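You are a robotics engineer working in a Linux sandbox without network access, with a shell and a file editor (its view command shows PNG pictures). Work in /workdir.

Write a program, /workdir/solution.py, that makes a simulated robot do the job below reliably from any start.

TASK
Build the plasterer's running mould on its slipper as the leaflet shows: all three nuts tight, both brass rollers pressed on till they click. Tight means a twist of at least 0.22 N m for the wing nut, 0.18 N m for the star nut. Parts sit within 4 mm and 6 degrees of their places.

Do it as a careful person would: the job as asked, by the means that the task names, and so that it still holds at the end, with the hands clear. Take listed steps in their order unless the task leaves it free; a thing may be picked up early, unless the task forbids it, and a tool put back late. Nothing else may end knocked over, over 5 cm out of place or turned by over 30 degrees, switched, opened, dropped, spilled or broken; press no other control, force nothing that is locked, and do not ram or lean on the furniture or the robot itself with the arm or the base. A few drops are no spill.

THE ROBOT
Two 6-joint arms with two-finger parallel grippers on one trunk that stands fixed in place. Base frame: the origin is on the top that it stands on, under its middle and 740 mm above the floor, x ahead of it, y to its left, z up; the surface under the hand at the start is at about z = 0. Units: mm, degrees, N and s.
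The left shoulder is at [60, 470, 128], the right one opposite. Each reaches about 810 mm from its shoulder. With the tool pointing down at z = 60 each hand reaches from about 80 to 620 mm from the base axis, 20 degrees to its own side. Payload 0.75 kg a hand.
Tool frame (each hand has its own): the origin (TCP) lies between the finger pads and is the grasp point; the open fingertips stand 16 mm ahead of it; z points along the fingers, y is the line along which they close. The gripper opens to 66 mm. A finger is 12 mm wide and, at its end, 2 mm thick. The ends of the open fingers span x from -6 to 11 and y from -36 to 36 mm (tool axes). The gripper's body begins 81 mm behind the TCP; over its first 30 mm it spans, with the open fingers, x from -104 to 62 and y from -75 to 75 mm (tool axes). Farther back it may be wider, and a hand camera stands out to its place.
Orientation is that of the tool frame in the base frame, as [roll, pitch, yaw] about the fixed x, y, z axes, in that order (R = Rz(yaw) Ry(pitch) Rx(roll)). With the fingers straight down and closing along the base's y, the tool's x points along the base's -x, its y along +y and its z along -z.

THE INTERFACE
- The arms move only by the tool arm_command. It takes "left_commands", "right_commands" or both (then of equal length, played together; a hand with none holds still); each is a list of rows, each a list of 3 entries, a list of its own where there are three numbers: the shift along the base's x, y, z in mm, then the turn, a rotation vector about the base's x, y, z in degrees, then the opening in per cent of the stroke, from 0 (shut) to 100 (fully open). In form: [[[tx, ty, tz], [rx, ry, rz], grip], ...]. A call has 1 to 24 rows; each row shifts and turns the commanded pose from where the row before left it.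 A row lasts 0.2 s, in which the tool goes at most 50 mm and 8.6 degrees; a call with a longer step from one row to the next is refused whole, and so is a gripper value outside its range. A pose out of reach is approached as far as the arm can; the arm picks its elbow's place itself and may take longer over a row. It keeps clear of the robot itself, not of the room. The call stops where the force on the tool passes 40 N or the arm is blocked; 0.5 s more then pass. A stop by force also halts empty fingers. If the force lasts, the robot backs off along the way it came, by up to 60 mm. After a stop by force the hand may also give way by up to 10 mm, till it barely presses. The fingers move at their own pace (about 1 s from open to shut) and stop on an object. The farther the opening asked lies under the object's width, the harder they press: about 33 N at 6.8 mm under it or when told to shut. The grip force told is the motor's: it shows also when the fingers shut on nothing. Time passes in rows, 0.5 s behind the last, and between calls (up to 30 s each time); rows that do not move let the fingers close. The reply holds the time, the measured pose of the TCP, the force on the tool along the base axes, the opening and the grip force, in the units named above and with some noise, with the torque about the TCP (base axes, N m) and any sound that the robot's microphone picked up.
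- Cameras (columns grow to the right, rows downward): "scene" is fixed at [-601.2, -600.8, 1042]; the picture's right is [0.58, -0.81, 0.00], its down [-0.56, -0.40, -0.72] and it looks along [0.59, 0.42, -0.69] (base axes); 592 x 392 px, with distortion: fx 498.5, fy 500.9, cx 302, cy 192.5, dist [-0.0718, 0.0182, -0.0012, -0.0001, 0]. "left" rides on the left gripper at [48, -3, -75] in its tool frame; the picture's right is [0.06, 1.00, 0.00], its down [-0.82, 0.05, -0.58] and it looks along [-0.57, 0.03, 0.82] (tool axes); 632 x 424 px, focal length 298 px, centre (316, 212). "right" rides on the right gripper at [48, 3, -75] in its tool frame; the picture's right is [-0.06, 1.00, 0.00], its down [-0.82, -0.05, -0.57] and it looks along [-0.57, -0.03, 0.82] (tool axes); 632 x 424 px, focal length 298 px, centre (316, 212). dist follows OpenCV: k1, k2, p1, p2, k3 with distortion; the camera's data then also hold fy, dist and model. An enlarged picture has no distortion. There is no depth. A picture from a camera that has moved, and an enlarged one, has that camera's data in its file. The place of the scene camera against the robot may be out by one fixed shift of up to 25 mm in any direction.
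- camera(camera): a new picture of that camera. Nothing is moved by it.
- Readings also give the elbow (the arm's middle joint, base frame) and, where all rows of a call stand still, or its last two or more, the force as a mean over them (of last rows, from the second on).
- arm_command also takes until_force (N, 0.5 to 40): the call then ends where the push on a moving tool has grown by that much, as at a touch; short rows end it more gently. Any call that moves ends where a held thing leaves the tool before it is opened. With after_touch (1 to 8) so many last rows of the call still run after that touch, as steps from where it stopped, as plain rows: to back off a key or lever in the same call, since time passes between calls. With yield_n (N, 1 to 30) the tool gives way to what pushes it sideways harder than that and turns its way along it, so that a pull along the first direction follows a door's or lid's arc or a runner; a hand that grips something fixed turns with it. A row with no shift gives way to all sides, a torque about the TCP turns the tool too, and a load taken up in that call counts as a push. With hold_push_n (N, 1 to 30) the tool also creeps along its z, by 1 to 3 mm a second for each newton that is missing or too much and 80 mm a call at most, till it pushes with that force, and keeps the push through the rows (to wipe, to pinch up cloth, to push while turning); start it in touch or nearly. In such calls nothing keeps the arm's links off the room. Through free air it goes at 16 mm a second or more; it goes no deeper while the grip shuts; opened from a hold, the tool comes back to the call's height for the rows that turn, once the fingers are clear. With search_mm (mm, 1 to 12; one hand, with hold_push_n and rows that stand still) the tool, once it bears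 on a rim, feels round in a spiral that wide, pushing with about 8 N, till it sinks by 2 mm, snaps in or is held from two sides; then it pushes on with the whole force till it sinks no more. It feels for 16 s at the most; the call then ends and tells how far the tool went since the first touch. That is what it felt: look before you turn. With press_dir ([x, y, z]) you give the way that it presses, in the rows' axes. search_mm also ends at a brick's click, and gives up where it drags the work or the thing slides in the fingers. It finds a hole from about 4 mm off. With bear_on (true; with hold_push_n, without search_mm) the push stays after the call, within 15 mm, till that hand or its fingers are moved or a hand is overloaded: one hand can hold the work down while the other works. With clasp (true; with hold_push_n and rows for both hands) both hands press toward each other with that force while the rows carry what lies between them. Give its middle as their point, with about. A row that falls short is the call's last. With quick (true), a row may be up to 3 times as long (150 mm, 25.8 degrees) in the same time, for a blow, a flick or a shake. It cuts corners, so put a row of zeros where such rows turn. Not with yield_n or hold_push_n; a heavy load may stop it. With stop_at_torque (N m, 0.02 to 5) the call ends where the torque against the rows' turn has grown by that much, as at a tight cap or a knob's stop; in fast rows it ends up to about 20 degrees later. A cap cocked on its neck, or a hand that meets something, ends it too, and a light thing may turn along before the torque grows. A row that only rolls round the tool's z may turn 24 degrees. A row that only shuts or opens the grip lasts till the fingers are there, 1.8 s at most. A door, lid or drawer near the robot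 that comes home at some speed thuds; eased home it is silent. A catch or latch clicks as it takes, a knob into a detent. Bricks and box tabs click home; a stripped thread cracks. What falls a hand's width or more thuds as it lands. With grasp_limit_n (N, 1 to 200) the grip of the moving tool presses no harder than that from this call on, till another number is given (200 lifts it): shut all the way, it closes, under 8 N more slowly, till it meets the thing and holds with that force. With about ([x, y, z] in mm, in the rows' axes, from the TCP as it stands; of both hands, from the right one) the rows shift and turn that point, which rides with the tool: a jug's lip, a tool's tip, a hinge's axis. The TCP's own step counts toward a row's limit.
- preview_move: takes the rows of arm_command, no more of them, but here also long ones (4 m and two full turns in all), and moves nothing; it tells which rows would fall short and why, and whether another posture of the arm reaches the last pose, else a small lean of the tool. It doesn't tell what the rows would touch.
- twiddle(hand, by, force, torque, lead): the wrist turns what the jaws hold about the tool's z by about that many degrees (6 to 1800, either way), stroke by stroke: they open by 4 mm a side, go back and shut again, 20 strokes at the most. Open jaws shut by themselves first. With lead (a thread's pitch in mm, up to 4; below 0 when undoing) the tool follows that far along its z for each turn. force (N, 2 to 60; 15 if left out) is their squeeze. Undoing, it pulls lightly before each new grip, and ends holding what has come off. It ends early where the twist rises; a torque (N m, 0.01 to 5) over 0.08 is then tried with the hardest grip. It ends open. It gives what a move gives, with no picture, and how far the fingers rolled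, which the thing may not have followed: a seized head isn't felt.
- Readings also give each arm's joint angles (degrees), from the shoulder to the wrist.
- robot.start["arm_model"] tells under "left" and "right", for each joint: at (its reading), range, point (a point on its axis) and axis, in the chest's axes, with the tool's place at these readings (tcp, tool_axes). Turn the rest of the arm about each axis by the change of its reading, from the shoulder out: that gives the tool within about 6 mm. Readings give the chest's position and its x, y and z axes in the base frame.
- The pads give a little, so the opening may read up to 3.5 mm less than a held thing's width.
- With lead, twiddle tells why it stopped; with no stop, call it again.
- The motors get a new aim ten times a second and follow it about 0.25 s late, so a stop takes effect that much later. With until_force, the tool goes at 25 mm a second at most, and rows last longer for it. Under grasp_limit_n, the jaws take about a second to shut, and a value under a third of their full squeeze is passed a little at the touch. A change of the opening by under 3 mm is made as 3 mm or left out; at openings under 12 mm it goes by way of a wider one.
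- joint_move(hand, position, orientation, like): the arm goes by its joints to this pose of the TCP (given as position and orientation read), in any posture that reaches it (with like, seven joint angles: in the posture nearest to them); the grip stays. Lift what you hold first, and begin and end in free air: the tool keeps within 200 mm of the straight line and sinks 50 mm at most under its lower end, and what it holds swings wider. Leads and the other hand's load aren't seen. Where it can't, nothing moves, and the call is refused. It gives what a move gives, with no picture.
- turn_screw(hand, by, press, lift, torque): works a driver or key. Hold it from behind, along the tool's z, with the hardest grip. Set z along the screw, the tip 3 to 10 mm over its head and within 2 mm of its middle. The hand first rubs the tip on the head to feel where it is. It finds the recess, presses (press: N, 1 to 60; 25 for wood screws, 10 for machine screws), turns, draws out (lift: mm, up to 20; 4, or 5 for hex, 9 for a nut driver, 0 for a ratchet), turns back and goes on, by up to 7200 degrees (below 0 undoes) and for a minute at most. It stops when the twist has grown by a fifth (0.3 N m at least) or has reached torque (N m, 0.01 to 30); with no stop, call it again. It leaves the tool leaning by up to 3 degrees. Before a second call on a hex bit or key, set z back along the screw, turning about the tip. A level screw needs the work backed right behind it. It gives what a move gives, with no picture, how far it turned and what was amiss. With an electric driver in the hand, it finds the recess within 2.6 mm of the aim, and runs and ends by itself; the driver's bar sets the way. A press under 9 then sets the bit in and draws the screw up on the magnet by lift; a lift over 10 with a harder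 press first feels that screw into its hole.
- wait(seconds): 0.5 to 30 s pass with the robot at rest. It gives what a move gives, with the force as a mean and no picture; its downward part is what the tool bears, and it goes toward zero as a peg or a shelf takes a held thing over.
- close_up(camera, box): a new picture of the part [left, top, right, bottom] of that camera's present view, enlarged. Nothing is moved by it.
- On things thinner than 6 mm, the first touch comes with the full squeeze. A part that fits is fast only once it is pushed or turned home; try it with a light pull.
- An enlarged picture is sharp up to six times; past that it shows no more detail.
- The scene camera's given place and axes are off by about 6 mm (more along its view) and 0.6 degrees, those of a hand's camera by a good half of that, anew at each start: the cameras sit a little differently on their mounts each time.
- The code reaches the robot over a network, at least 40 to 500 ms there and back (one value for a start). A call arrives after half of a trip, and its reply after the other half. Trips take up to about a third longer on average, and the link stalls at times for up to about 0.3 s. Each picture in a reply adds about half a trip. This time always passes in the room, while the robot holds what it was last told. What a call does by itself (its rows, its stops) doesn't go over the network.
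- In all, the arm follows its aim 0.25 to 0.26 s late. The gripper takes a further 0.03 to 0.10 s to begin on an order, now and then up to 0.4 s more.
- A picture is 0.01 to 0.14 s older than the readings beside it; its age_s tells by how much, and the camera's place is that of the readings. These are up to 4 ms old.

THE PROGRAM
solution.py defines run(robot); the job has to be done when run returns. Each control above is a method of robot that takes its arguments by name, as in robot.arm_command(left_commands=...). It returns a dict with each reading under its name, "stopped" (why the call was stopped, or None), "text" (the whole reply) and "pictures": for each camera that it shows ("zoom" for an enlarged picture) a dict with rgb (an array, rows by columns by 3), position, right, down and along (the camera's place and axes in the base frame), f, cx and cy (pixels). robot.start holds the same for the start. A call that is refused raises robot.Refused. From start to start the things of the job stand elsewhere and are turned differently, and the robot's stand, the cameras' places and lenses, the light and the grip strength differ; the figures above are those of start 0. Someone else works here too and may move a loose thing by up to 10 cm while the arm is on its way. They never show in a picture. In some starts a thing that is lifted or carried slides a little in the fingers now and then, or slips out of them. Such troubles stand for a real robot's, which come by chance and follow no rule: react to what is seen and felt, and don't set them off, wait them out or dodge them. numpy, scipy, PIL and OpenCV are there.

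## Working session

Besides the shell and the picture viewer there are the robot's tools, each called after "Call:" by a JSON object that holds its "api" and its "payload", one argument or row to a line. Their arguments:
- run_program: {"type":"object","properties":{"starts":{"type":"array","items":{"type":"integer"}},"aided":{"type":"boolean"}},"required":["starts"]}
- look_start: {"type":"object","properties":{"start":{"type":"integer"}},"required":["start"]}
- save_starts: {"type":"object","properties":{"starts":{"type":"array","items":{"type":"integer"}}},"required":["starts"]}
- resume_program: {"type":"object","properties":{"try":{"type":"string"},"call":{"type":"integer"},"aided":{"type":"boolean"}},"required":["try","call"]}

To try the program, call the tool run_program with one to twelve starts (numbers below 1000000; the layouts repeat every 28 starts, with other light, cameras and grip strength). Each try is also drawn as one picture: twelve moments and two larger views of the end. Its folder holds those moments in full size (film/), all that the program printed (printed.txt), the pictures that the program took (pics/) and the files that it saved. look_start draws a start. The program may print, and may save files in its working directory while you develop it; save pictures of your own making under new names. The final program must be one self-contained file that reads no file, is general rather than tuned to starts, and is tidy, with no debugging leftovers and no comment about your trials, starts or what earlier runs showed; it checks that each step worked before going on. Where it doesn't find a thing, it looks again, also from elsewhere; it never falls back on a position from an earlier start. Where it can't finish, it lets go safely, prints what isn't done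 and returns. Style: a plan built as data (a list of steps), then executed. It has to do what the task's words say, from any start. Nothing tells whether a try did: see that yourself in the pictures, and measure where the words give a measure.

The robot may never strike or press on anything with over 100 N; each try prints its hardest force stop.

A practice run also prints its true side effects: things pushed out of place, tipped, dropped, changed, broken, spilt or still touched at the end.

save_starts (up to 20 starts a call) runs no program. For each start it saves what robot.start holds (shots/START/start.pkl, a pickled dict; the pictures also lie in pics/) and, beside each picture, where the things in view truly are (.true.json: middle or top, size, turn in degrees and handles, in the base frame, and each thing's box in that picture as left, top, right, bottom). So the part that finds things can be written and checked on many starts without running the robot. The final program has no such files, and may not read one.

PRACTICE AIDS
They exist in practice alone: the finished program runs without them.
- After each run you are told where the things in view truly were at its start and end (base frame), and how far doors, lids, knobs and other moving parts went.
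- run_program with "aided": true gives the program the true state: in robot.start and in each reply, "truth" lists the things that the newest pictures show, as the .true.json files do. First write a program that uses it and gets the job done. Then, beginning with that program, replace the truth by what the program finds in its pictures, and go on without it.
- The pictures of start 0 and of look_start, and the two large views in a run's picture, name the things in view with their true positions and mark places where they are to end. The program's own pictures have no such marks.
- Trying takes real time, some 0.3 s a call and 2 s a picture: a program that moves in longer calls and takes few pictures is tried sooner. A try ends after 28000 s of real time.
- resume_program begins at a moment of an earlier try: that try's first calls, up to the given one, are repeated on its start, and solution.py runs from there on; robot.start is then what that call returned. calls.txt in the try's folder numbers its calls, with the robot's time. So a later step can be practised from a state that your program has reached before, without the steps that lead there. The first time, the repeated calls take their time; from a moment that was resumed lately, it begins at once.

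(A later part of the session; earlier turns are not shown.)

```bash
cd /workdir && cat src/f_scout.py
```

```text
# ---------------------------------------------------------------- finding things

# Mean and scatter of the tints by which stuffs are told apart at first sight, and the stuffs that look alike.
HUES = {BENCH: ((0.16, -0.28, 5.1), (0.05, 0.08, 0.3)), WOOD: ((0.42, -0.36, 4.6), (0.09, 0.1, 0.45)),
        STEEL: ((0.04, -0.07, 5.0), (0.08, 0.09, 0.45)), GREEN: ((-0.14, -0.18, 4.6), (0.06, 0.07, 0.6)),
        BRASS: ((0.27, -0.85, 4.8), (0.2, 0.3, 0.6)), BLACK: ((0.06, -0.05, 3.7), (0.07, 0.08, 0.6))}
ALIKE = np.array([BENCH, WOOD, WOOD, STEEL, STEEL, GREEN, BRASS, BLACK, BLACK, BLACK, STEEL, STEEL])
LOOKS = {"slipper": (WOOD,), "tray": (GREEN,), "leaflet": (STEEL,), "stock": (WOOD, GREEN), "template": (STEEL, GREEN),
         "brace": (WOOD,), "star nut": (BLACK, STEEL), "roller": (BRASS,), "washer": (STEEL,), "wing nut": (STEEL,)}
HOLDERS = {"stock": ("socket", 22.0), "template": ("hanger", 14.0)}
SYMMETRY = {"washer": 10, "roller": 10, "wing nut": 180, "star nut": 60}
PEGS = np.array([(-28.0, 40.0, 18.0), (-28.0, -40.0, 18.0)])
WORKSPACE = np.array([(-70.0, -520.0), (550.0, 520.0)])
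MIRRORING, ROUND = ("washer", "wing nut"), ("washer", "roller")
GLOSS = {"washer": 1.0, "wing nut": 1.0, "roller": 0.55}
# The turns from upright with which things come to rest after a fall.
LIES = {kind: np.array([turn(spin) for spin in [0 * Z] + {
    "stock": [90 * X, -90 * X], "template": [90 * X, -81 * X], "brace": [94 * Y, -94 * Y, -90 * X], "wing nut": [90 * Y, 114 * Y, 42 * X],
    "star nut": [90 * X, 67 * X, 180 * X], "roller": [90 * X, 180 * X]}.get(kind, [])]) for kind in LOOKS}
FACING = ("slipper", "tray", "leaflet")
# Poses of the left hand, above all things, to look round from: x, y, z, heading and lean. The right one's mirror them.
FIRST_VIEWS = [(260, 280, 310, 180, -5), (270, 200, 310, -110, 0), (250, 300, 310, -35, -10)]
VIEW_RANGE = (160, 90, 310, -180, -30), (380, 340, 330, 180, 10)
SPOTS = np.array([(x, y, 10.0) for x in range(-50, 441, 20) for y in range(-420, 421, 20)])
ANYWHERE = (150, 150, 0.1, 0.05, 0.05, 40)


def in_workspace(points):
    return ((points[..., :2] > WORKSPACE[0]) & (points[..., :2] < WORKSPACE[1])).all(-1)


def allowed(kind, places, headings):
    """Whether a thing may stand so: within the robot's workspace, and the large ones facing it."""
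    return in_workspace(places) & (np.abs(wrap(headings)) < (60 if kind in FACING else 181))


def over(body, points):
    """Whether points are over the board that a tray or slipper is."""
    return (np.abs(at(inv(body.pose), points))[..., :2] < body.solids[0].high[:2]).all(-1)


def likeness(tint, stuffs):
    """For each pixel, the chance that it shows one of these stuffs."""
    odds = {stuff: (1 + (((tint - mean) / scatter) ** 2).sum(-1) / 8) ** -5.5 / np.prod(scatter)
            for stuff, (mean, scatter) in HUES.items()}
    return sum(odds[stuff] for stuff in stuffs) / sum(odds.values())


def strangeness(tint, expected):
    """For each pixel, how unlike it is to the others that should show the same stuff; 0 to 1."""
    usual = np.zeros_like(tint)
    for stuff in np.unique(expected):
        usual[expected == stuff] = np.median(tint[expected == stuff], 0)
    return 1 - np.exp(-(((tint - usual) / (0.12, 0.12, 0.55)) ** 2).sum(-1))


def spread_out(points, count):
    """So many of some points, each as far as can be from those before."""
    chosen, far = [], np.linalg.norm(points - points.mean(0), axis=1)
    for _ in range(count):
        chosen.append(points[far.argmax()])
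        far = np.minimum(far if len(chosen) > 1 else np.inf, np.linalg.norm(points - chosen[-1], axis=1))
    return np.array(chosen)


CELL, CORNERS = 3.0, {kind: spread_out(np.vstack([SKINS[kind]] + [solid.corners for solid in SHAPES[kind]]), 80) for kind in LOOKS}


def pins_down(T, found):
    """Whether a match leaves a thing in a pose no way to slide on its support."""
    ways = block_diag(T[:2, :3], T[2, :3])
    planar = ways @ found.weight @ ways.T + np.diag((1e-4, 1e-4, 1e-2))
    return np.linalg.eigvalsh(np.linalg.inv(planar)[:2, :2]).max() < 0.7 ** 2


def gape(picture, camera, body):
    """From -1 to 1: how much darker than its rim a hole looks that a small thing turns to a camera; 0 if it turns none."""
    (solids, T), eye = body, camera[:3, 3]
    for hole in [solid for solid in solids if solid.stuff == HOLE]:
        rings = at(T, hole.middle + np.multiply.outer((0.5, 1.6), hole.corners - hole.middle))
        if (cast([body], eye, unit(rings[0] - eye))[2] == HOLE).all():
            inner, outer = np.median(tints(sample(picture.smooth, picture.project(camera, rings)[0]))[..., 2], 1)
            return float(np.clip((outer - inner - 0.1) / 0.3, -1, 1))
    return 0.0


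def borrowed(picture, camera, body, others):
    """The share of a body's edges that lie where the others would show an edge anyway."""
    edges = Outline(picture, camera, body, others, 6.0)
    sides = [cast(others, camera[:3, 3], picture.rays(camera, edges.pixels + step * edges.across)) for step in (-4, 4)]
    (_, _, near, near_normal), (_, _, far, far_normal) = sides
    return ((near != far) | ((near_normal * far_normal).sum(1) < 0.6)).sum() / max(len(near), 1)


class Scout:
    """Finding the things whose places aren't known."""

    def __init__(self, cell):
        self.cell, self.credit = cell, dict.fromkeys(cell.things, 0)
        self.chances = {thing: np.ones(len(SPOTS)) for thing in cell.things}
        self.relief = None

    def missing(self, kinds=LOOKS):
        return [thing for kind in kinds for thing in self.cell.all(kind) if not thing.placed]

    def sought(self):
        """The missing things that can be looked for: small ones only once all that they may lie on is known."""
        return [thing for thing in self.missing() if thing.name not in SYMMETRY or len(self.supports(thing.name)) == 2]

    def odds(self, thing):
        """How likely a missing thing is to be at each spot."""
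        tray, odds = self.cell.one("tray"), self.chances[thing]
        if thing.name in MIRRORING and tray.known:
            odds = odds * (1 + 100 * over(tray, SPOTS))
        return odds / odds.sum()

    def supports(self, kind):
        return [body for body in map(self.cell.one, ("tray", "slipper")) if body.known and kind in SYMMETRY]

    def map_relief(self):
        """Note how high the known things stand over each cell of the workspace."""
        cells = np.stack(np.meshgrid(*(np.arange(*ends, CELL) + CELL / 2 for ends in WORKSPACE.T), [0.0], indexing="ij"), -1)
        eye = np.r_[WORKSPACE.mean(0), 1e5]
        bodies = [thing.shape for thing in self.cell.things if thing.known and not isinstance(thing.parent, Arm)]
        heights = (1 - cast(bodies, eye, cells.reshape(-1, 3) - eye)[0].clip(0, 1)) * eye[2]
        self.relief = cv2.erode(heights.reshape(cells.shape[:2]), np.ones((3, 3)))

    def stances(self, thing, places):
        """The poses in which a thing rests at some (x, y, heading, lie). A washer may sit on a peg or lean against it."""
        kind, T = thing.name, np.tile(np.eye(4), (len(places), 1, 1))
        T[:, :3, :3] = Rotation.from_rotvec(places[:, 2:3] * Z, degrees=True).as_matrix() @ LIES[kind][places[:, 3].astype(int)]
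        T[:, :2, 3], T[:, 2, 3] = places[:, :2], HOLDERS.get(kind, (None, 0.0))[1]
        if thing.upset:
            points = CORNERS[kind] @ T[:, :3, :3].transpose(0, 2, 1) + T[:, None, :3, 3]
            cells = ((points[..., :2] - WORKSPACE[0]) // CELL).astype(int).clip(0, np.subtract(self.relief.shape, 1))
            T[:, 2, 3] += (self.relief[cells[..., 0], cells[..., 1]] - points[..., 2]).max(1)
        for body in self.supports(kind):
            T[over(body, T[:, :3, 3]) & (not thing.upset or kind == "washer"), 2, 3] = body.solids[0].high[2]
            for peg in at(body.pose, PEGS) if (kind, body.name) == ("washer", "tray") else ():
                away = (T[:, :3, 3] - peg) * (1, 1, 0)
                far = np.linalg.norm(away, axis=1)
                leans = far < 17.6
                tilt = np.interp(far[leans], (11.5, 13.5, 15.1, 17.6), (38, 33, 30, 26.4))
                T[leans, :3, :3] = Rotation.from_rotvec(np.cross(Z, unit(away[leans])) * tilt[:, None], degrees=True).as_matrix()
                T[leans, :3, 3] += unit(away[leans]) * (11.5 - far[leans, None]).clip(0) + np.outer(11.25 * np.sin(np.radians(tilt)), Z)
                T[far < 6] = pose(peg)
        return T

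    def propose(self, picture, arm, thing, stride=3):
        """Places where a thing would best account for colours that nothing known accounts for: (score, place, pose)."""
        cell, camera, rng, kind = self.cell, arm.camera.pose, self.cell.rng, thing.name
        grid = np.stack(np.meshgrid(*(np.arange(1, n, stride) for n in picture.size)), -1)
        rays = picture.rays(camera, grid.reshape(-1, 2))
        depth, which, stuff, normal = cast(cell.around(arm) + [arm.fingers.shape], camera[:3, 3], rays)
        robot = cv2.dilate(np.uint8(stuff == ROBOT).reshape(grid.shape[:2]), np.ones((5, 5))).ravel() > 0
        looks = LOOKS[kind][:1] if thing.upset and kind in HOLDERS else LOOKS[kind]
        tint, explained = tints(picture.smooth[1::stride, 1::stride]).reshape(-1, 3), np.isin(ALIKE[stuff], looks) | robot
        if thing.upset and looks == (WOOD,):
            faces = np.unique(np.c_[which, np.round(normal)], axis=0, return_inverse=True)[1].ravel()
            explained &= robot | (strangeness(tint, faces) < 0.3)
        own = 0 if kind in MIRRORING else np.clip(1.6 * likeness(tint, looks) - 0.1, 0, 1)
        own = np.minimum(own + GLOSS.get(kind, 0) * strangeness(tint, stuff), 1)
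        ground = picture.on_level(camera, grid.reshape(-1, 2), 0)
        explained |= (stuff == BENCH) & ~in_workspace(ground)
        value, own = (2 * own - 1) * ~explained, own * np.where(explained, 0.3, 1.0)
        holder, foot = (None, 0.0) if thing.upset else HOLDERS.get(kind, (None, 0.0))
        points = SKINS[kind] if holder is None else np.vstack([SKINS[kind], SKINS[holder]])
        points, size = spread_out(points, 60), np.ptp(points, axis=0).max()
        points += unit(points.mean(0) - points) * min(size / 25, 5)
        circle = np.array([turn(Z * a)[:2, 0] for a in range(0, 360, 20)])

        def rate(places):
            T = self.stances(thing, places)
            pixels, far = picture.project(camera, points @ T[:, :3, :3].transpose(0, 2, 1) + T[:, None, :3, 3])
            middle = pixels.mean(1, keepdims=True)
            halo = middle + 1.3 * np.abs(pixels - middle).max((1, 2), keepdims=True) * circle
            within, round_it = ((p.clip(0, picture.size - 3) / stride).astype(int) @ (1, grid.shape[1]) for p in (pixels, halo))
            shown = picture.holds(pixels) * (far < depth[within] + 8) * (far > 20)
            score = (value[within] * shown).mean(1) - own[round_it].mean(1) * (1.0 if size < 60 else 0.3)
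            return score * allowed(kind, places, places[:, 2]) * (shown.mean(1) > (0.25 if kind == "leaflet" else 0.4))

        seeds, best = np.flatnonzero((value > 0.3) & (rays[:, 2] < -0.15)), []
        solid = [body.shape for body in cell.things if body.known] + [TRUNK]
        for lie, axes in enumerate(LIES[kind][:None if thing.upset else 1] if len(seeds) else ()):
            chosen, headings = rng.choice(seeds, 40000), rng.uniform(-180, 180, 40000)
            offsets = Rotation.from_rotvec(np.outer(headings, Z), degrees=True).apply(rng.choice(points @ axes.T, len(chosen)))
            heights = offsets[:, 2] + foot + (8 * (kind in SYMMETRY) + 30 * thing.upset) * rng.random(len(chosen))
            spots = camera[:3, 3] + rays[chosen] * ((heights - camera[2, 3]) / rays[chosen, 2])[:, None] - offsets
            places = np.c_[spots[:, :2], headings, 0 * headings + lie][allowed(kind, spots, headings)][:5000]
            if not len(places):
                continue
            period = SYMMETRY[kind] if kind in SYMMETRY and abs(axes[2, 2]) > 0.99 else 360
            places = places[np.argsort(-rate(places))]
            bins = np.floor(places / (size / 3, size / 3, 360 if period < 360 else 45, 1))
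            places = places[np.sort(np.unique(bins, axis=0, return_index=True)[1])[:60]]
            for reach in (1.0, 0.7, 0.5, 0.3, 0.2, 0.1):
                trials = places[:, None] + rng.normal(size=(len(places), 16, 4)) * (size / 8, size / 8, 20, 0) * reach
                trials[:, 0] = places
                scores = rate(trials.reshape(-1, 4)).reshape(-1, 16)
                places = trials[np.arange(len(places)), scores.argmax(1)]
            for score, place, T in sorted(zip(scores.max(1), places, self.stances(thing, places)), key=lambda entry: -entry[0]):
                like = any(other[3] == lie and norm(T[:3, 3] - U[:3, 3]) < size / 4 and abs(wrap(place[2] - other[2], period)) < 35
                           for _, other, U in best)
                if score > 0.05 and not like and (gaps(at(T, points), solid, 1) < -2).mean() < 0.15:
                    best.append((score, place, T))
        return sorted(best, key=lambda entry: -entry[0])

    def suppose(self, thing, T, play):
        """Note a thing as resting somewhere near this pose, in its holder if it has one; it may be propped up by some play."""
        if thing.name in HOLDERS and not thing.upset:
            holder = self.cell.one(HOLDERS[thing.name][0])
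            holder.put(None, T, ANYWHERE)
            thing.put(holder, T, (0.7, 0.7, 0.5, 0.5, 0.5, 0.7))
            return
        spreads = np.array(ANYWHERE)
        if play or tilt_of(T) > 5:
            spreads[2:5] = max(play, 1), max(2 * play, 3), max(2 * play, 3)
        if thing.name in ROUND and abs(T[2, 2]) > 0.7:
            spreads[5] = 0.5
        thing.put(None, T, spreads, pose(at(T, SKINS[thing.name].mean(0)) if play else T[:3, 3]))

    def try_at(self, picture, arm, thing, T, lie, play):
        """Match a thing near a pose without noting anything; gives the pose tried last, the match and its spread."""
        size = np.ptp(SKINS[thing.name], axis=0).max()
        for narrow in (1.0, 0.4):
            self.suppose(thing, T, play)
            ray, up = unit(at(inv(T), arm.camera.pose[:3, 3])), T[2, :3]
            hint = block_diag((np.eye(3) - np.outer(ray, ray)) / (2 + size / 25) ** 2, np.outer(up, up) / (15 if size < 60 else 7) ** 2)
            found, spread = self.cell.measure(picture, arm, thing, hint=hint / narrow ** 2, more=thing.parent.solids if thing.parent else ())
            for body in [thing.parent, thing][thing.parent is None:]:
                body.lose()
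            if narrow < 1 or found is None or found.quality < 0.4 or found.count < 30:
                return T, found, spread
            seen = picture.project(arm.camera.pose, at(T, found.step[:3]))[0]
            heading = heading_of(T @ nudge(found.step) @ pose(axes=LIES[thing.name][lie].T))
            again = np.r_[picture.on_level(arm.camera.pose, seen, T[2, 3])[:2], heading, lie]
            T = T @ nudge(found.step) if play else self.stances(thing, again[None])[0]

    def spot(self, picture, arm, thing):
        """Look for a thing in a picture and note it if it is clearly there. Gives the (score, pose) that looked likely."""
        def apart(T):
            return all(norm((T - twin.pose)[:3, 3]) > 16 for twin in self.cell.all(thing.name) if twin.known)

        kind, last, trials, tried = thing.name, thing.pose, [], []
        if thing.upset:
            self.map_relief()
            trials = [(T, 0, 5) for T in [last] + [self.cell.one(holder).pose for holder in HOLDERS.get(kind, ())[:1]]]
        likely = [entry for entry in self.propose(picture, arm, thing) if apart(entry[2])]
        likely = [entry for entry in likely[:20 if thing.upset else 6] if entry[0] > 0.5 * likely[0][0]]
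        trials += [(T, int(place[3]), play) for _, place, T in likely for play in (0, 5)[:1 + thing.upset]]
        for T, lie, play in trials:
            T, found, spread = self.try_at(picture, arm, thing, T, lie, play)
            log('   spot', thing.name, 'lie', lie, play, step_of(T), found and 'q %.2f n %d' % (found.quality, found.count), found and found.step)
            if found is not None and found.count >= (35 if kind in SYMMETRY else 80) and pins_down(T, found):
                U, quality = T @ nudge(found.step), found.quality - 2 / found.count - play / 100
                if kind in SYMMETRY:
                    sunk = gaps(at(U, CORNERS[kind]), self.cell.around(arm), 1) < -6
                    quality += 0.25 * gape(picture, arm.camera.pose, (thing.solids, U)) - (sunk.mean() > 0.12)
                elif thing.upset:
                    quality -= max(borrowed(picture, arm.camera.pose, (thing.solids, U), self.cell.backdrop(arm, thing)) - 0.15, 0)
                if apart(U) and allowed(kind, T[:2, 3], heading_of(T)):
                    tried.append((quality, len(tried), U, T, play, found, spread))
        thing.local = last
        if tried:
            quality, _, U, T, play, found, spread = max(tried)
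            turned = [np.degrees(norm((V - U)[:3, 2])) if kind in SYMMETRY else norm(turn_of(V[:3, :3].T @ U[:3, :3])) for _, _, V, *_ in tried]
            rivals = [other + (0.05 if kind in SYMMETRY else 0.12) for (other, _, V, *_), angle in zip(tried, turned)
                      if angle > 35 and (kind not in PAIRED or thing.upset and norm((V - U)[:3, 3]) < 40)]
            self.tried = tried
            if quality > max([0.6 if kind == "tray" else 0.63 if thing.upset else 0.7] + rivals):
                self.suppose(thing, T, play)
                self.cell.belief.learn(thing, arm.camera, spread, found)
                self.credit[thing] = 0
                log('   FOUND', thing.name, step_of(thing.pose))
        return [(score, T) for score, _, T in likely]

    def shown(self, arm, T, picture):
        """For each spot, the chance that a thing there is made out in such a picture from this tool pose."""
        camera = T @ arm.camera.local
        pixels, depth = picture.project(camera, SPOTS)
        away = SPOTS - camera[:3, 3]
        far = np.linalg.norm(away, axis=1)
        bodies = [thing.shape for thing in self.cell.things if thing.known] + [TRUNK, (arm.fingers.solids, T)]
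        clear = cast(bodies, camera[:3, 3], unit(away))[0] > far - 30
        return picture.holds(pixels, 25) * (depth > 20) * clear * np.minimum(0.6 * picture.f / far, 0.8)

    def search(self, picture, arm):
        """Fit the known things in a picture, drop those that it belies, and look for the missing ones.
        Gives the places, the likeliest first, where a small one may be."""
        for thing in [thing for kind in LOOKS for thing in self.cell.all(kind) if thing.known]:
            self.credit[thing] += {True: 2, None: 0, False: -1}[self.cell.fit(picture, arm, thing)]
            if self.credit[thing] < -1 and thing.parent is not self.cell.one("slipper") and thing is not arm.load:
                self.lose(thing)
        hints, missed = [], set()
        for thing in self.missing():
            if thing.name not in missed and thing in self.sought():
                likely = self.spot(picture, arm, thing)
                if not thing.known:
                    missed.add(thing.name)
                    nearness = [np.linalg.norm(SPOTS - T[:3, 3], axis=1) < 30 for _, T in likely]
                    hints += [(score * self.odds(thing)[near].sum(), T[:3, 3]) for (score, T), near in zip(likely, nearness)
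                              if thing.name in SYMMETRY and score > (0.15 if thing.name == "roller" else 0.3)]
        shown = self.shown(arm, arm.pose, picture)
        for thing in self.missing(missed):
            self.chances[thing] *= 1 - shown
        return [place for _, place in sorted(hints, key=lambda hint: -hint[0])]

    def lose(self, thing):
        """Note that a thing isn't where it was, though likely not far off."""
        log('LOST', thing.name, step_of(thing.pose))
        self.chances[thing] = 1 + 200 * np.exp(-(np.linalg.norm((SPOTS - thing.pose[:3, 3])[:, :2], axis=1) / 90) ** 2)
        thing.lose()

    def scan(self, arm, T):
        """Search a hand's whole view from a pose, and enlarged parts of it where small things may be."""
        cell, tray, enlarged = self.cell, self.cell.one("tray"), []
        cell.park(cell.other(arm))
        if arm.load is None and arm.grip < OPEN:
            arm.set_grip(OPEN)
        cell.travel(arm, T)
        arm.pause(2)
        picture = arm.snap()
        hints = self.search(picture, arm)
        if tray.known and self.missing(MIRRORING):
            hints.insert(0, tray.pose[:3, 3])
        for place in hints:
            wanted = any(thing.name in SYMMETRY for thing in self.sought()) and len(enlarged) < 3
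            shown = picture.holds(picture.project(arm.camera.pose, place)[0], 10)
            if wanted and shown and all(norm(place - other) > 55 for other in enlarged):
                enlarged.append(place)
                self.search(arm.snap(cell.frame(arm, place + np.vstack([np.eye(3), -np.eye(3)]) * (70, 70, 20))), arm)

    @staticmethod
    def view(arm, x, y, z, heading, lean):
        return pose((x, y * arm.sign, z), downward(heading * arm.sign, lean))

    def find(self, kinds=LOOKS, views=14):
        """Look round, each time from where the most is to be hoped for, till no thing of these kinds is missing."""
        cell = self.cell
        for count in range(views):
            if not self.missing(kinds):
                break
            for thing in self.missing(kinds):
                thing.upset |= count > 5 and thing.name in LOOSE
            odds = sum(self.odds(thing) for thing in self.sought())
            poses = [(arm, self.view(arm, *view)) for arm in cell.arms for view in cell.rng.uniform(*VIEW_RANGE, (30, 5))]
            poses = [(arm, T) for arm, T in poses if joint_room(arm.joints(T)) > 3]
            self.scan(*max(poses, key=lambda view: odds @ self.shown(*view, view[0].view) * (0.8 if cell.parked(view[0]) else 1)))

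    def survey(self):
        """Find all things, from several sides even if fewer would do, since that also shows the arms' errors."""
        cell = self.cell
        for arm in cell.arms:
            arm.line(moved(arm.pose, Z * max(310 - arm.pose[2, 3], 0)), 25)
        for arm in (cell.right, cell.left):
            for view in FIRST_VIEWS:
                self.scan(arm, self.view(arm, *view))
        self.find()
```

```bash
cd /workdir && cat src/f_cell.py && cat ed1.py | head -20
```

```text
# ---------------------------------------------------------------- the work cell

SHAPES = {"slipper": slipper_shape(), "stock": stock_shape(), "template": template_shape(), "brace": brace_shape(),
          "washer": washer_shape(), "wing nut": wing_shape(), "star nut": star_shape(), "roller": roller_shape(),
          "tray": tray_shape(), "socket": socket_shape(), "hanger": hanger_shape(), "leaflet": leaflet_shape()}
SKINS = {kind: skin(solids, 30 if kind == "leaflet" else 7) for kind, solids in SHAPES.items()}
PAIRED = ("brace", "washer", "wing nut", "roller")
LOOSE = PAIRED + ("star nut",)
SIZE_ERROR = 0.4
EXTENTS = {kind: np.median(np.ptp(points, axis=0)) for kind, points in SKINS.items()}
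BOUNDS_AHEAD, BOUNDS_ASIDE, ELBOW_ASIDE = 616.0, 646.0, 621.0
TRUNK = (trunk_shape(), np.eye(4))


class Cell:
    """The robot among the things: looking at them, and moving between them without touching any."""

    def __init__(self, robot):
        self.robot, self.belief, self.rng = robot, Belief(), np.random.default_rng(0)
        self.left, self.right = self.arms = Arm(self, "left"), Arm(self, "right")
        self.things = [Body(self.belief, kind, solids) for kind, solids in SHAPES.items()
                       for _ in range(2 if kind in PAIRED else 1)]
        for arm in self.arms:
            self.fit(arm.view, arm, arm.fingers)

    def all(self, kind):
        return [thing for thing in self.things if thing.name == kind]

    def one(self, kind):
        return self.all(kind)[0]

    def other(self, arm):
        return self.right if arm is self.left else self.left

    def call(self, control, **arguments):
        reply = getattr(self.robot, control)(**arguments)
        for arm in self.arms:
            arm.note(reading(reply, arm.side), reply[arm.side + "_opening"])
        return reply

    def around(self, arm, *skip):
        """The shapes of all that is in an arm's way."""
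        return ([thing.shape for thing in self.things if thing.known and thing not in skip]
                + self.other(arm).shapes() + [TRUNK])

    def landmarks(self, thing):
        """The larger things near a thing, which show where a camera is."""
        return [body for body in self.things if body.name in ("slipper", "tray", "stock", "brace")
                and body is not thing and body.known and not isinstance(body.parent, Arm)
                and norm(body.pose[:3, 3] - thing.pose[:3, 3]) < 200]

    def at_hand(self, arm):
        """The loose parts that a hand may have touched."""
        return [thing for thing in self.things if thing.name in LOOSE and thing.known
                and thing.parent is None and norm((thing.pose - arm.pose)[:3, 3]) < 150]

    # ---- looking

    def backdrop(self, arm, thing):
        """All else that an arm's camera sees besides a thing."""
        return self.around(arm, thing) + ([] if thing is arm.fingers else [arm.fingers.shape])

    def measure(self, picture, arm, thing, slack=0.0, hint=0.0, more=()):
        """Match a thing, and more solids with it, in a picture.
        A slack is covariance that widens the search, a hint is information that narrows it."""
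        sight = at(inv(thing.pose), arm.camera.pose[:3, 3]) * SIZE_ERROR / EXTENTS.get(thing.name, 400)
        spread = self.belief.spread(thing, arm.camera) + slack
        spread[:3, :3] += np.outer(sight, sight)
        narrowed = np.linalg.inv(np.linalg.inv(spread) + hint)
        body = thing.solids + list(more), thing.pose
        return match(picture, arm.camera.pose, body, self.backdrop(arm, thing), narrowed, self.rng), spread

    def fit(self, picture, arm, thing, slack=None):
        """Learn a thing's pose from a picture. True if it is seen, False if it is missed, None if it is out of sight.
        With a slack it is also looked for that much farther off. A load shows the same each time, so it is learnt only twice."""
        found, spread = self.measure(picture, arm, thing)
        if found is None or found.count < 15:
            return None
        surprise = found.step @ np.linalg.solve(spread, found.step)
        good = found.quality >= 0.6 and surprise < min(6 + found.count / 8, 20)
        if slack is not None and (not good or found.quality < 0.8):
            frame = arm.pivot() if thing is arm.load else pose(thing.pose[:3, 3])
            wider, wide = self.measure(picture, arm, thing, thing.doubt(slack, frame))
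            if (wider is not None and wider.count >= 15 and wider.quality >= 0.6
                    and wider.quality * wider.count > (1.15 if good else 0.9) * found.quality * found.count):
                thing.loosen(slack, frame)
                found, spread, good = wider, wide, True
        if good and (thing is not arm.load or thing.looks < 2):
            self.belief.learn(thing, arm.camera, spread, found)
            thing.looks += 1
        return good

    def frame(self, arm, points):
        """The box of a hand camera's view round some points; None where enlarging would gain little."""
        p = at(inv(arm.camera.pose), points)
        size = arm.view.size.astype(float)
        pixels = arm.view.project(arm.camera.pose, points)[0]
        share = max((np.ptp(pixels, axis=0) / size).max() * 1.25, arm.view.f / np.median(p[:, 2]) / 5.5, 1 / 6)
        if share > 0.8 or p[:, 2].min() < 20:
            return None
        middle = np.clip((pixels.min(0) + pixels.max(0)) / 2, size * share / 2, size * (1 - share / 2))
        return [int(v) for v in np.r_[middle - size * share / 2, middle + size * share / 2]]

    def look(self, arm, things, points=None, slacks={}):
        """Take a picture, enlarged round the points if given, and fit the things in it: the sure and plain ones first."""
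        picture = arm.snap(None if points is None else self.frame(arm, points))

        def rank(thing):
            return thing in slacks, -len(Outline(picture, arm.camera.pose, thing.shape, self.backdrop(arm, thing), 12).points)

        things = sorted((thing for thing in things if thing.known), key=rank)
        return {thing: self.fit(picture, arm, thing, slacks.get(thing)) for thing in things}

    # ---- keeping clear

    def room(self, arm, path, obstacles, opening=None, load=None, within=25.0, floor=0.0):
        """The least gaps that an arm keeps along joint readings: of fingers and load, of the rest, and to its shoulder."""
        opening = arm.opening if opening is None else opening
        tips = np.vstack([finger_skin(opening)] + ([] if load is None else [load]))
        poses = [arm.links(q) for q in path]
        groups = (np.vstack([at(p[0], tips) for p in poses]),
                  np.vstack([at(p[0], HAND_SKIN) for p in poses] + [at(p[1], LINK_SKIN) for p in poses]))
        fingers, rest = (min(gaps(points, obstacles, within).min(), points[:, 2].min() - floor) for points in groups)
        swing, lift = np.radians(np.array(path)[:, :2].T)
        elbow = arm.shoulder[1] + UPPER_ARM[2] * np.sin(lift) * np.sin(swing)
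        walls = min(BOUNDS_AHEAD - groups[1][:, 0].max(), BOUNDS_ASIDE - np.abs(groups[1][:, 1]).max(), ELBOW_ASIDE - np.abs(elbow).max())
        return np.array([fingers, min(rest, walls), 9 + min(arm.spare(q, opening) for q in path)])

    def sweep(self, arm, a, b):
        count = int(np.abs((b - a) * (9, 9, 6, 5, 5, 2)).sum() / 14) + 2
        return np.linspace(a, b, count)

    def raised(self, arm, q):
        """Ways of getting higher from a posture: straight up, or by the shoulder alone."""
        T, ways = arm.chain(q)[0], [(0.0, q)]
        for rise in (25, 50, 80, 115, 155, 200, 260):
            up = arm.joints(moved(T, Z * rise))
            if joint_room(up) > -0.1 and np.abs(up - q).max() < 75:
                ways.append((rise, up))
            swung = q - np.eye(6)[1] * np.degrees(rise / max(norm(T[:2, 3] - arm.shoulder[:2]), 200))
            if joint_room(swung) > -0.1:
                ways.append((1.3 * rise + 10, swung))
        return ways

    def route(self, arm, goal):
        """Joint readings that lead to the goal clear of everything, as low as can be; None if there are none."""
        obstacles = self.around(arm, arm.load)
        load = None if arm.load is None else at(arm.load.local, SKINS[arm.load.name])
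        start = np.clip(arm.q, JOINT_LOW, JOINT_HIGH)
        wanted = np.array([14.0, 16.0, 20.0])
        ends = [np.minimum(self.room(arm, [q], obstacles, load=load) - 1.5, wanted) for q in (start, goal)]
        known = {}

        def clear(a, b, least):
            key = (a.tobytes(), b.tobytes(), least.tobytes())
            if key not in known:
                steps = self.sweep(arm, a, b)
                known[key] = all((self.room(arm, steps[k::4], obstacles, load=load, within=16) >= least).all()
                                 for k in (2, 0, 1, 3) if len(steps) > k)
            return known[key]

        pairs = sorted(((ra + rb, a, b) for ra, a in self.raised(arm, start) for rb, b in self.raised(arm, goal)),
                       key=lambda pair: pair[0])
        for margin in (wanted, 0.4 * wanted):
            for rise, a, b in pairs:
                least = np.minimum(margin, np.minimum(ends[0] if a is start else margin, ends[1] if b is goal else margin))
                if norm((b - a) * (9, 9, 6, 5, 5, 2)) > 90:
                    least = np.maximum(least, 0.6 * margin)
                if clear(start, a, np.minimum(ends[0], margin)) and clear(b, goal, np.minimum(ends[1], margin)) and clear(a, b, least):
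                    return [a, b, goal]
        for _ in range(150):
            _, a, b = pairs[self.rng.integers(len(pairs))]
            via = np.clip((a + b) / 2 + self.rng.normal(size=6) * (15, 15, 20, 25, 25, 25) - (0, 12, 0, 0, 0, 0), JOINT_LOW, JOINT_HIGH)
            least = np.minimum(0.5 * wanted, np.minimum(*ends))
            if all(clear(p, q, least) for p, q in ((start, a), (b, goal), (a, via), (via, b))):
                return [a, via, b, goal]
        return None

    def travel(self, arm, T):
        goal = np.clip(arm.joints(T), JOINT_LOW, JOINT_HIGH)
        path = self.route(arm, goal)
        if path is None and not self.parked(self.other(arm)):
            self.park(self.other(arm))
            path = self.route(arm, goal)
        if path is None:
            raise Trouble("the %s arm has no clear way" % arm.side)
        reply = arm.follow(path)
        if reply["stopped"] or norm(arm.pose[:3, 3] - T[:3, 3]) > 25:
            raise Trouble("the %s arm was held up on its way" % arm.side, *self.at_hand(arm))

    def home(self, arm):
        return pose((330, 400 * arm.sign, 300), downward(-30 * arm.sign))

    def parked(self, arm):
        return norm(arm.pose[:3, 3] - self.home(arm)[:3, 3]) < 40

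    def park(self, arm):
        if not self.parked(arm):
            path = self.route(arm, arm.joints(self.home(arm)))
            if path is None:
                raise Trouble("the %s arm can't get out of the way" % arm.side)
            arm.follow(path)

    def reaches(self, arm, T, margin=1.5):
        """Whether the robot itself finds a pose clear of its own body, with a margin to spare."""
        q = arm.joints(T)
        if arm.spare(q, arm.opening) > 16.5 + margin:
            return True
        sag, play = give(q)
        aim = q + sag + play * np.sign(q - arm.joints(moved(T, Z * 5)))
        poses = [forward(arm.shoulder, a)[0] for a in np.linspace(arm.aim, aim, 5)]
        poses[-1] = moved(poses[-1], unit((arm.shoulder - poses[-1][:3, 3]) * (1, 1, 0)) * margin)
        rows = [[[float(v) for v in B[:3, 3] - A[:3, 3]], [float(v) for v in turn_of(B[:3, :3] @ A[:3, :3].T)], 100.0]
                for A, B in zip(poses, poses[1:])]
        return "4" not in self.robot.preview_move(**{arm.side + "_commands": rows})["text"].split("(")[0]

    def viewpoints(self, arm, points, distance, slopes=(25, 40, 55, 70, 85), liking=lambda ray: 0.0):
        """Tool poses from which a hand's camera sees some points, the best first."""
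        points = np.atleast_2d(points)
        middle, obstacles, rated = points.mean(0), self.around(arm, arm.load), []
        for heading in range(0, 360, 15):
            for slope in slopes:
                ray = turn(Z * heading) @ turn(Y * slope) @ X
                for far in (distance, 1.3 * distance):
                    for axes, cost in ((downward(heading, slope - 55), 0.0), (downward(heading + 180, 125 - slope), 0.3)):
                        T = pose(middle - far * ray - axes @ arm.camera.local[:3, 3], axes)
                        q = arm.joints(T)
                        if joint_room(q) > 1 and q[2] > 30 and T[2, 3] > 35:
                            cost += far / distance + np.abs(q - arm.q).max() / 300 + abs(q[3]) / 150 - liking(ray)
                            rated.append((cost, len(rated), T, q))
        best = []
        for cost, _, T, q in sorted(rated)[:90]:
            eye = at(T, arm.camera.local[:3, 3])
            depth = cast(obstacles + [(arm.fingers.solids, T)], eye, unit(points - eye))[0]
            hidden = (depth < np.linalg.norm(points - eye, axis=1) - 14).mean()
            if hidden < 0.7 and self.room(arm, [q], obstacles).min() >= 20:
                best.append((cost + 4 * hidden, len(best), T))
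            if len(best) >= 12:
                break
        return [T for _, _, T in sorted(best)]

    def go_and_see(self, arm, points, distance, **wishes):
        for T in self.viewpoints(arm, points, distance, **wishes)[:4]:
            if self.route(arm, arm.joints(T)) is not None and self.reaches(arm, T):
                self.travel(arm, T)
                arm.pause(2)
                return True
        return False
import re
def sub(f,old,new,n=1):
    p='/workdir/src/'+f;s=open(p).read()
    assert s.count(old)==n,(f,s.count(old),old[:70])
    open(p,'w').write(s.replace(old,new))
```

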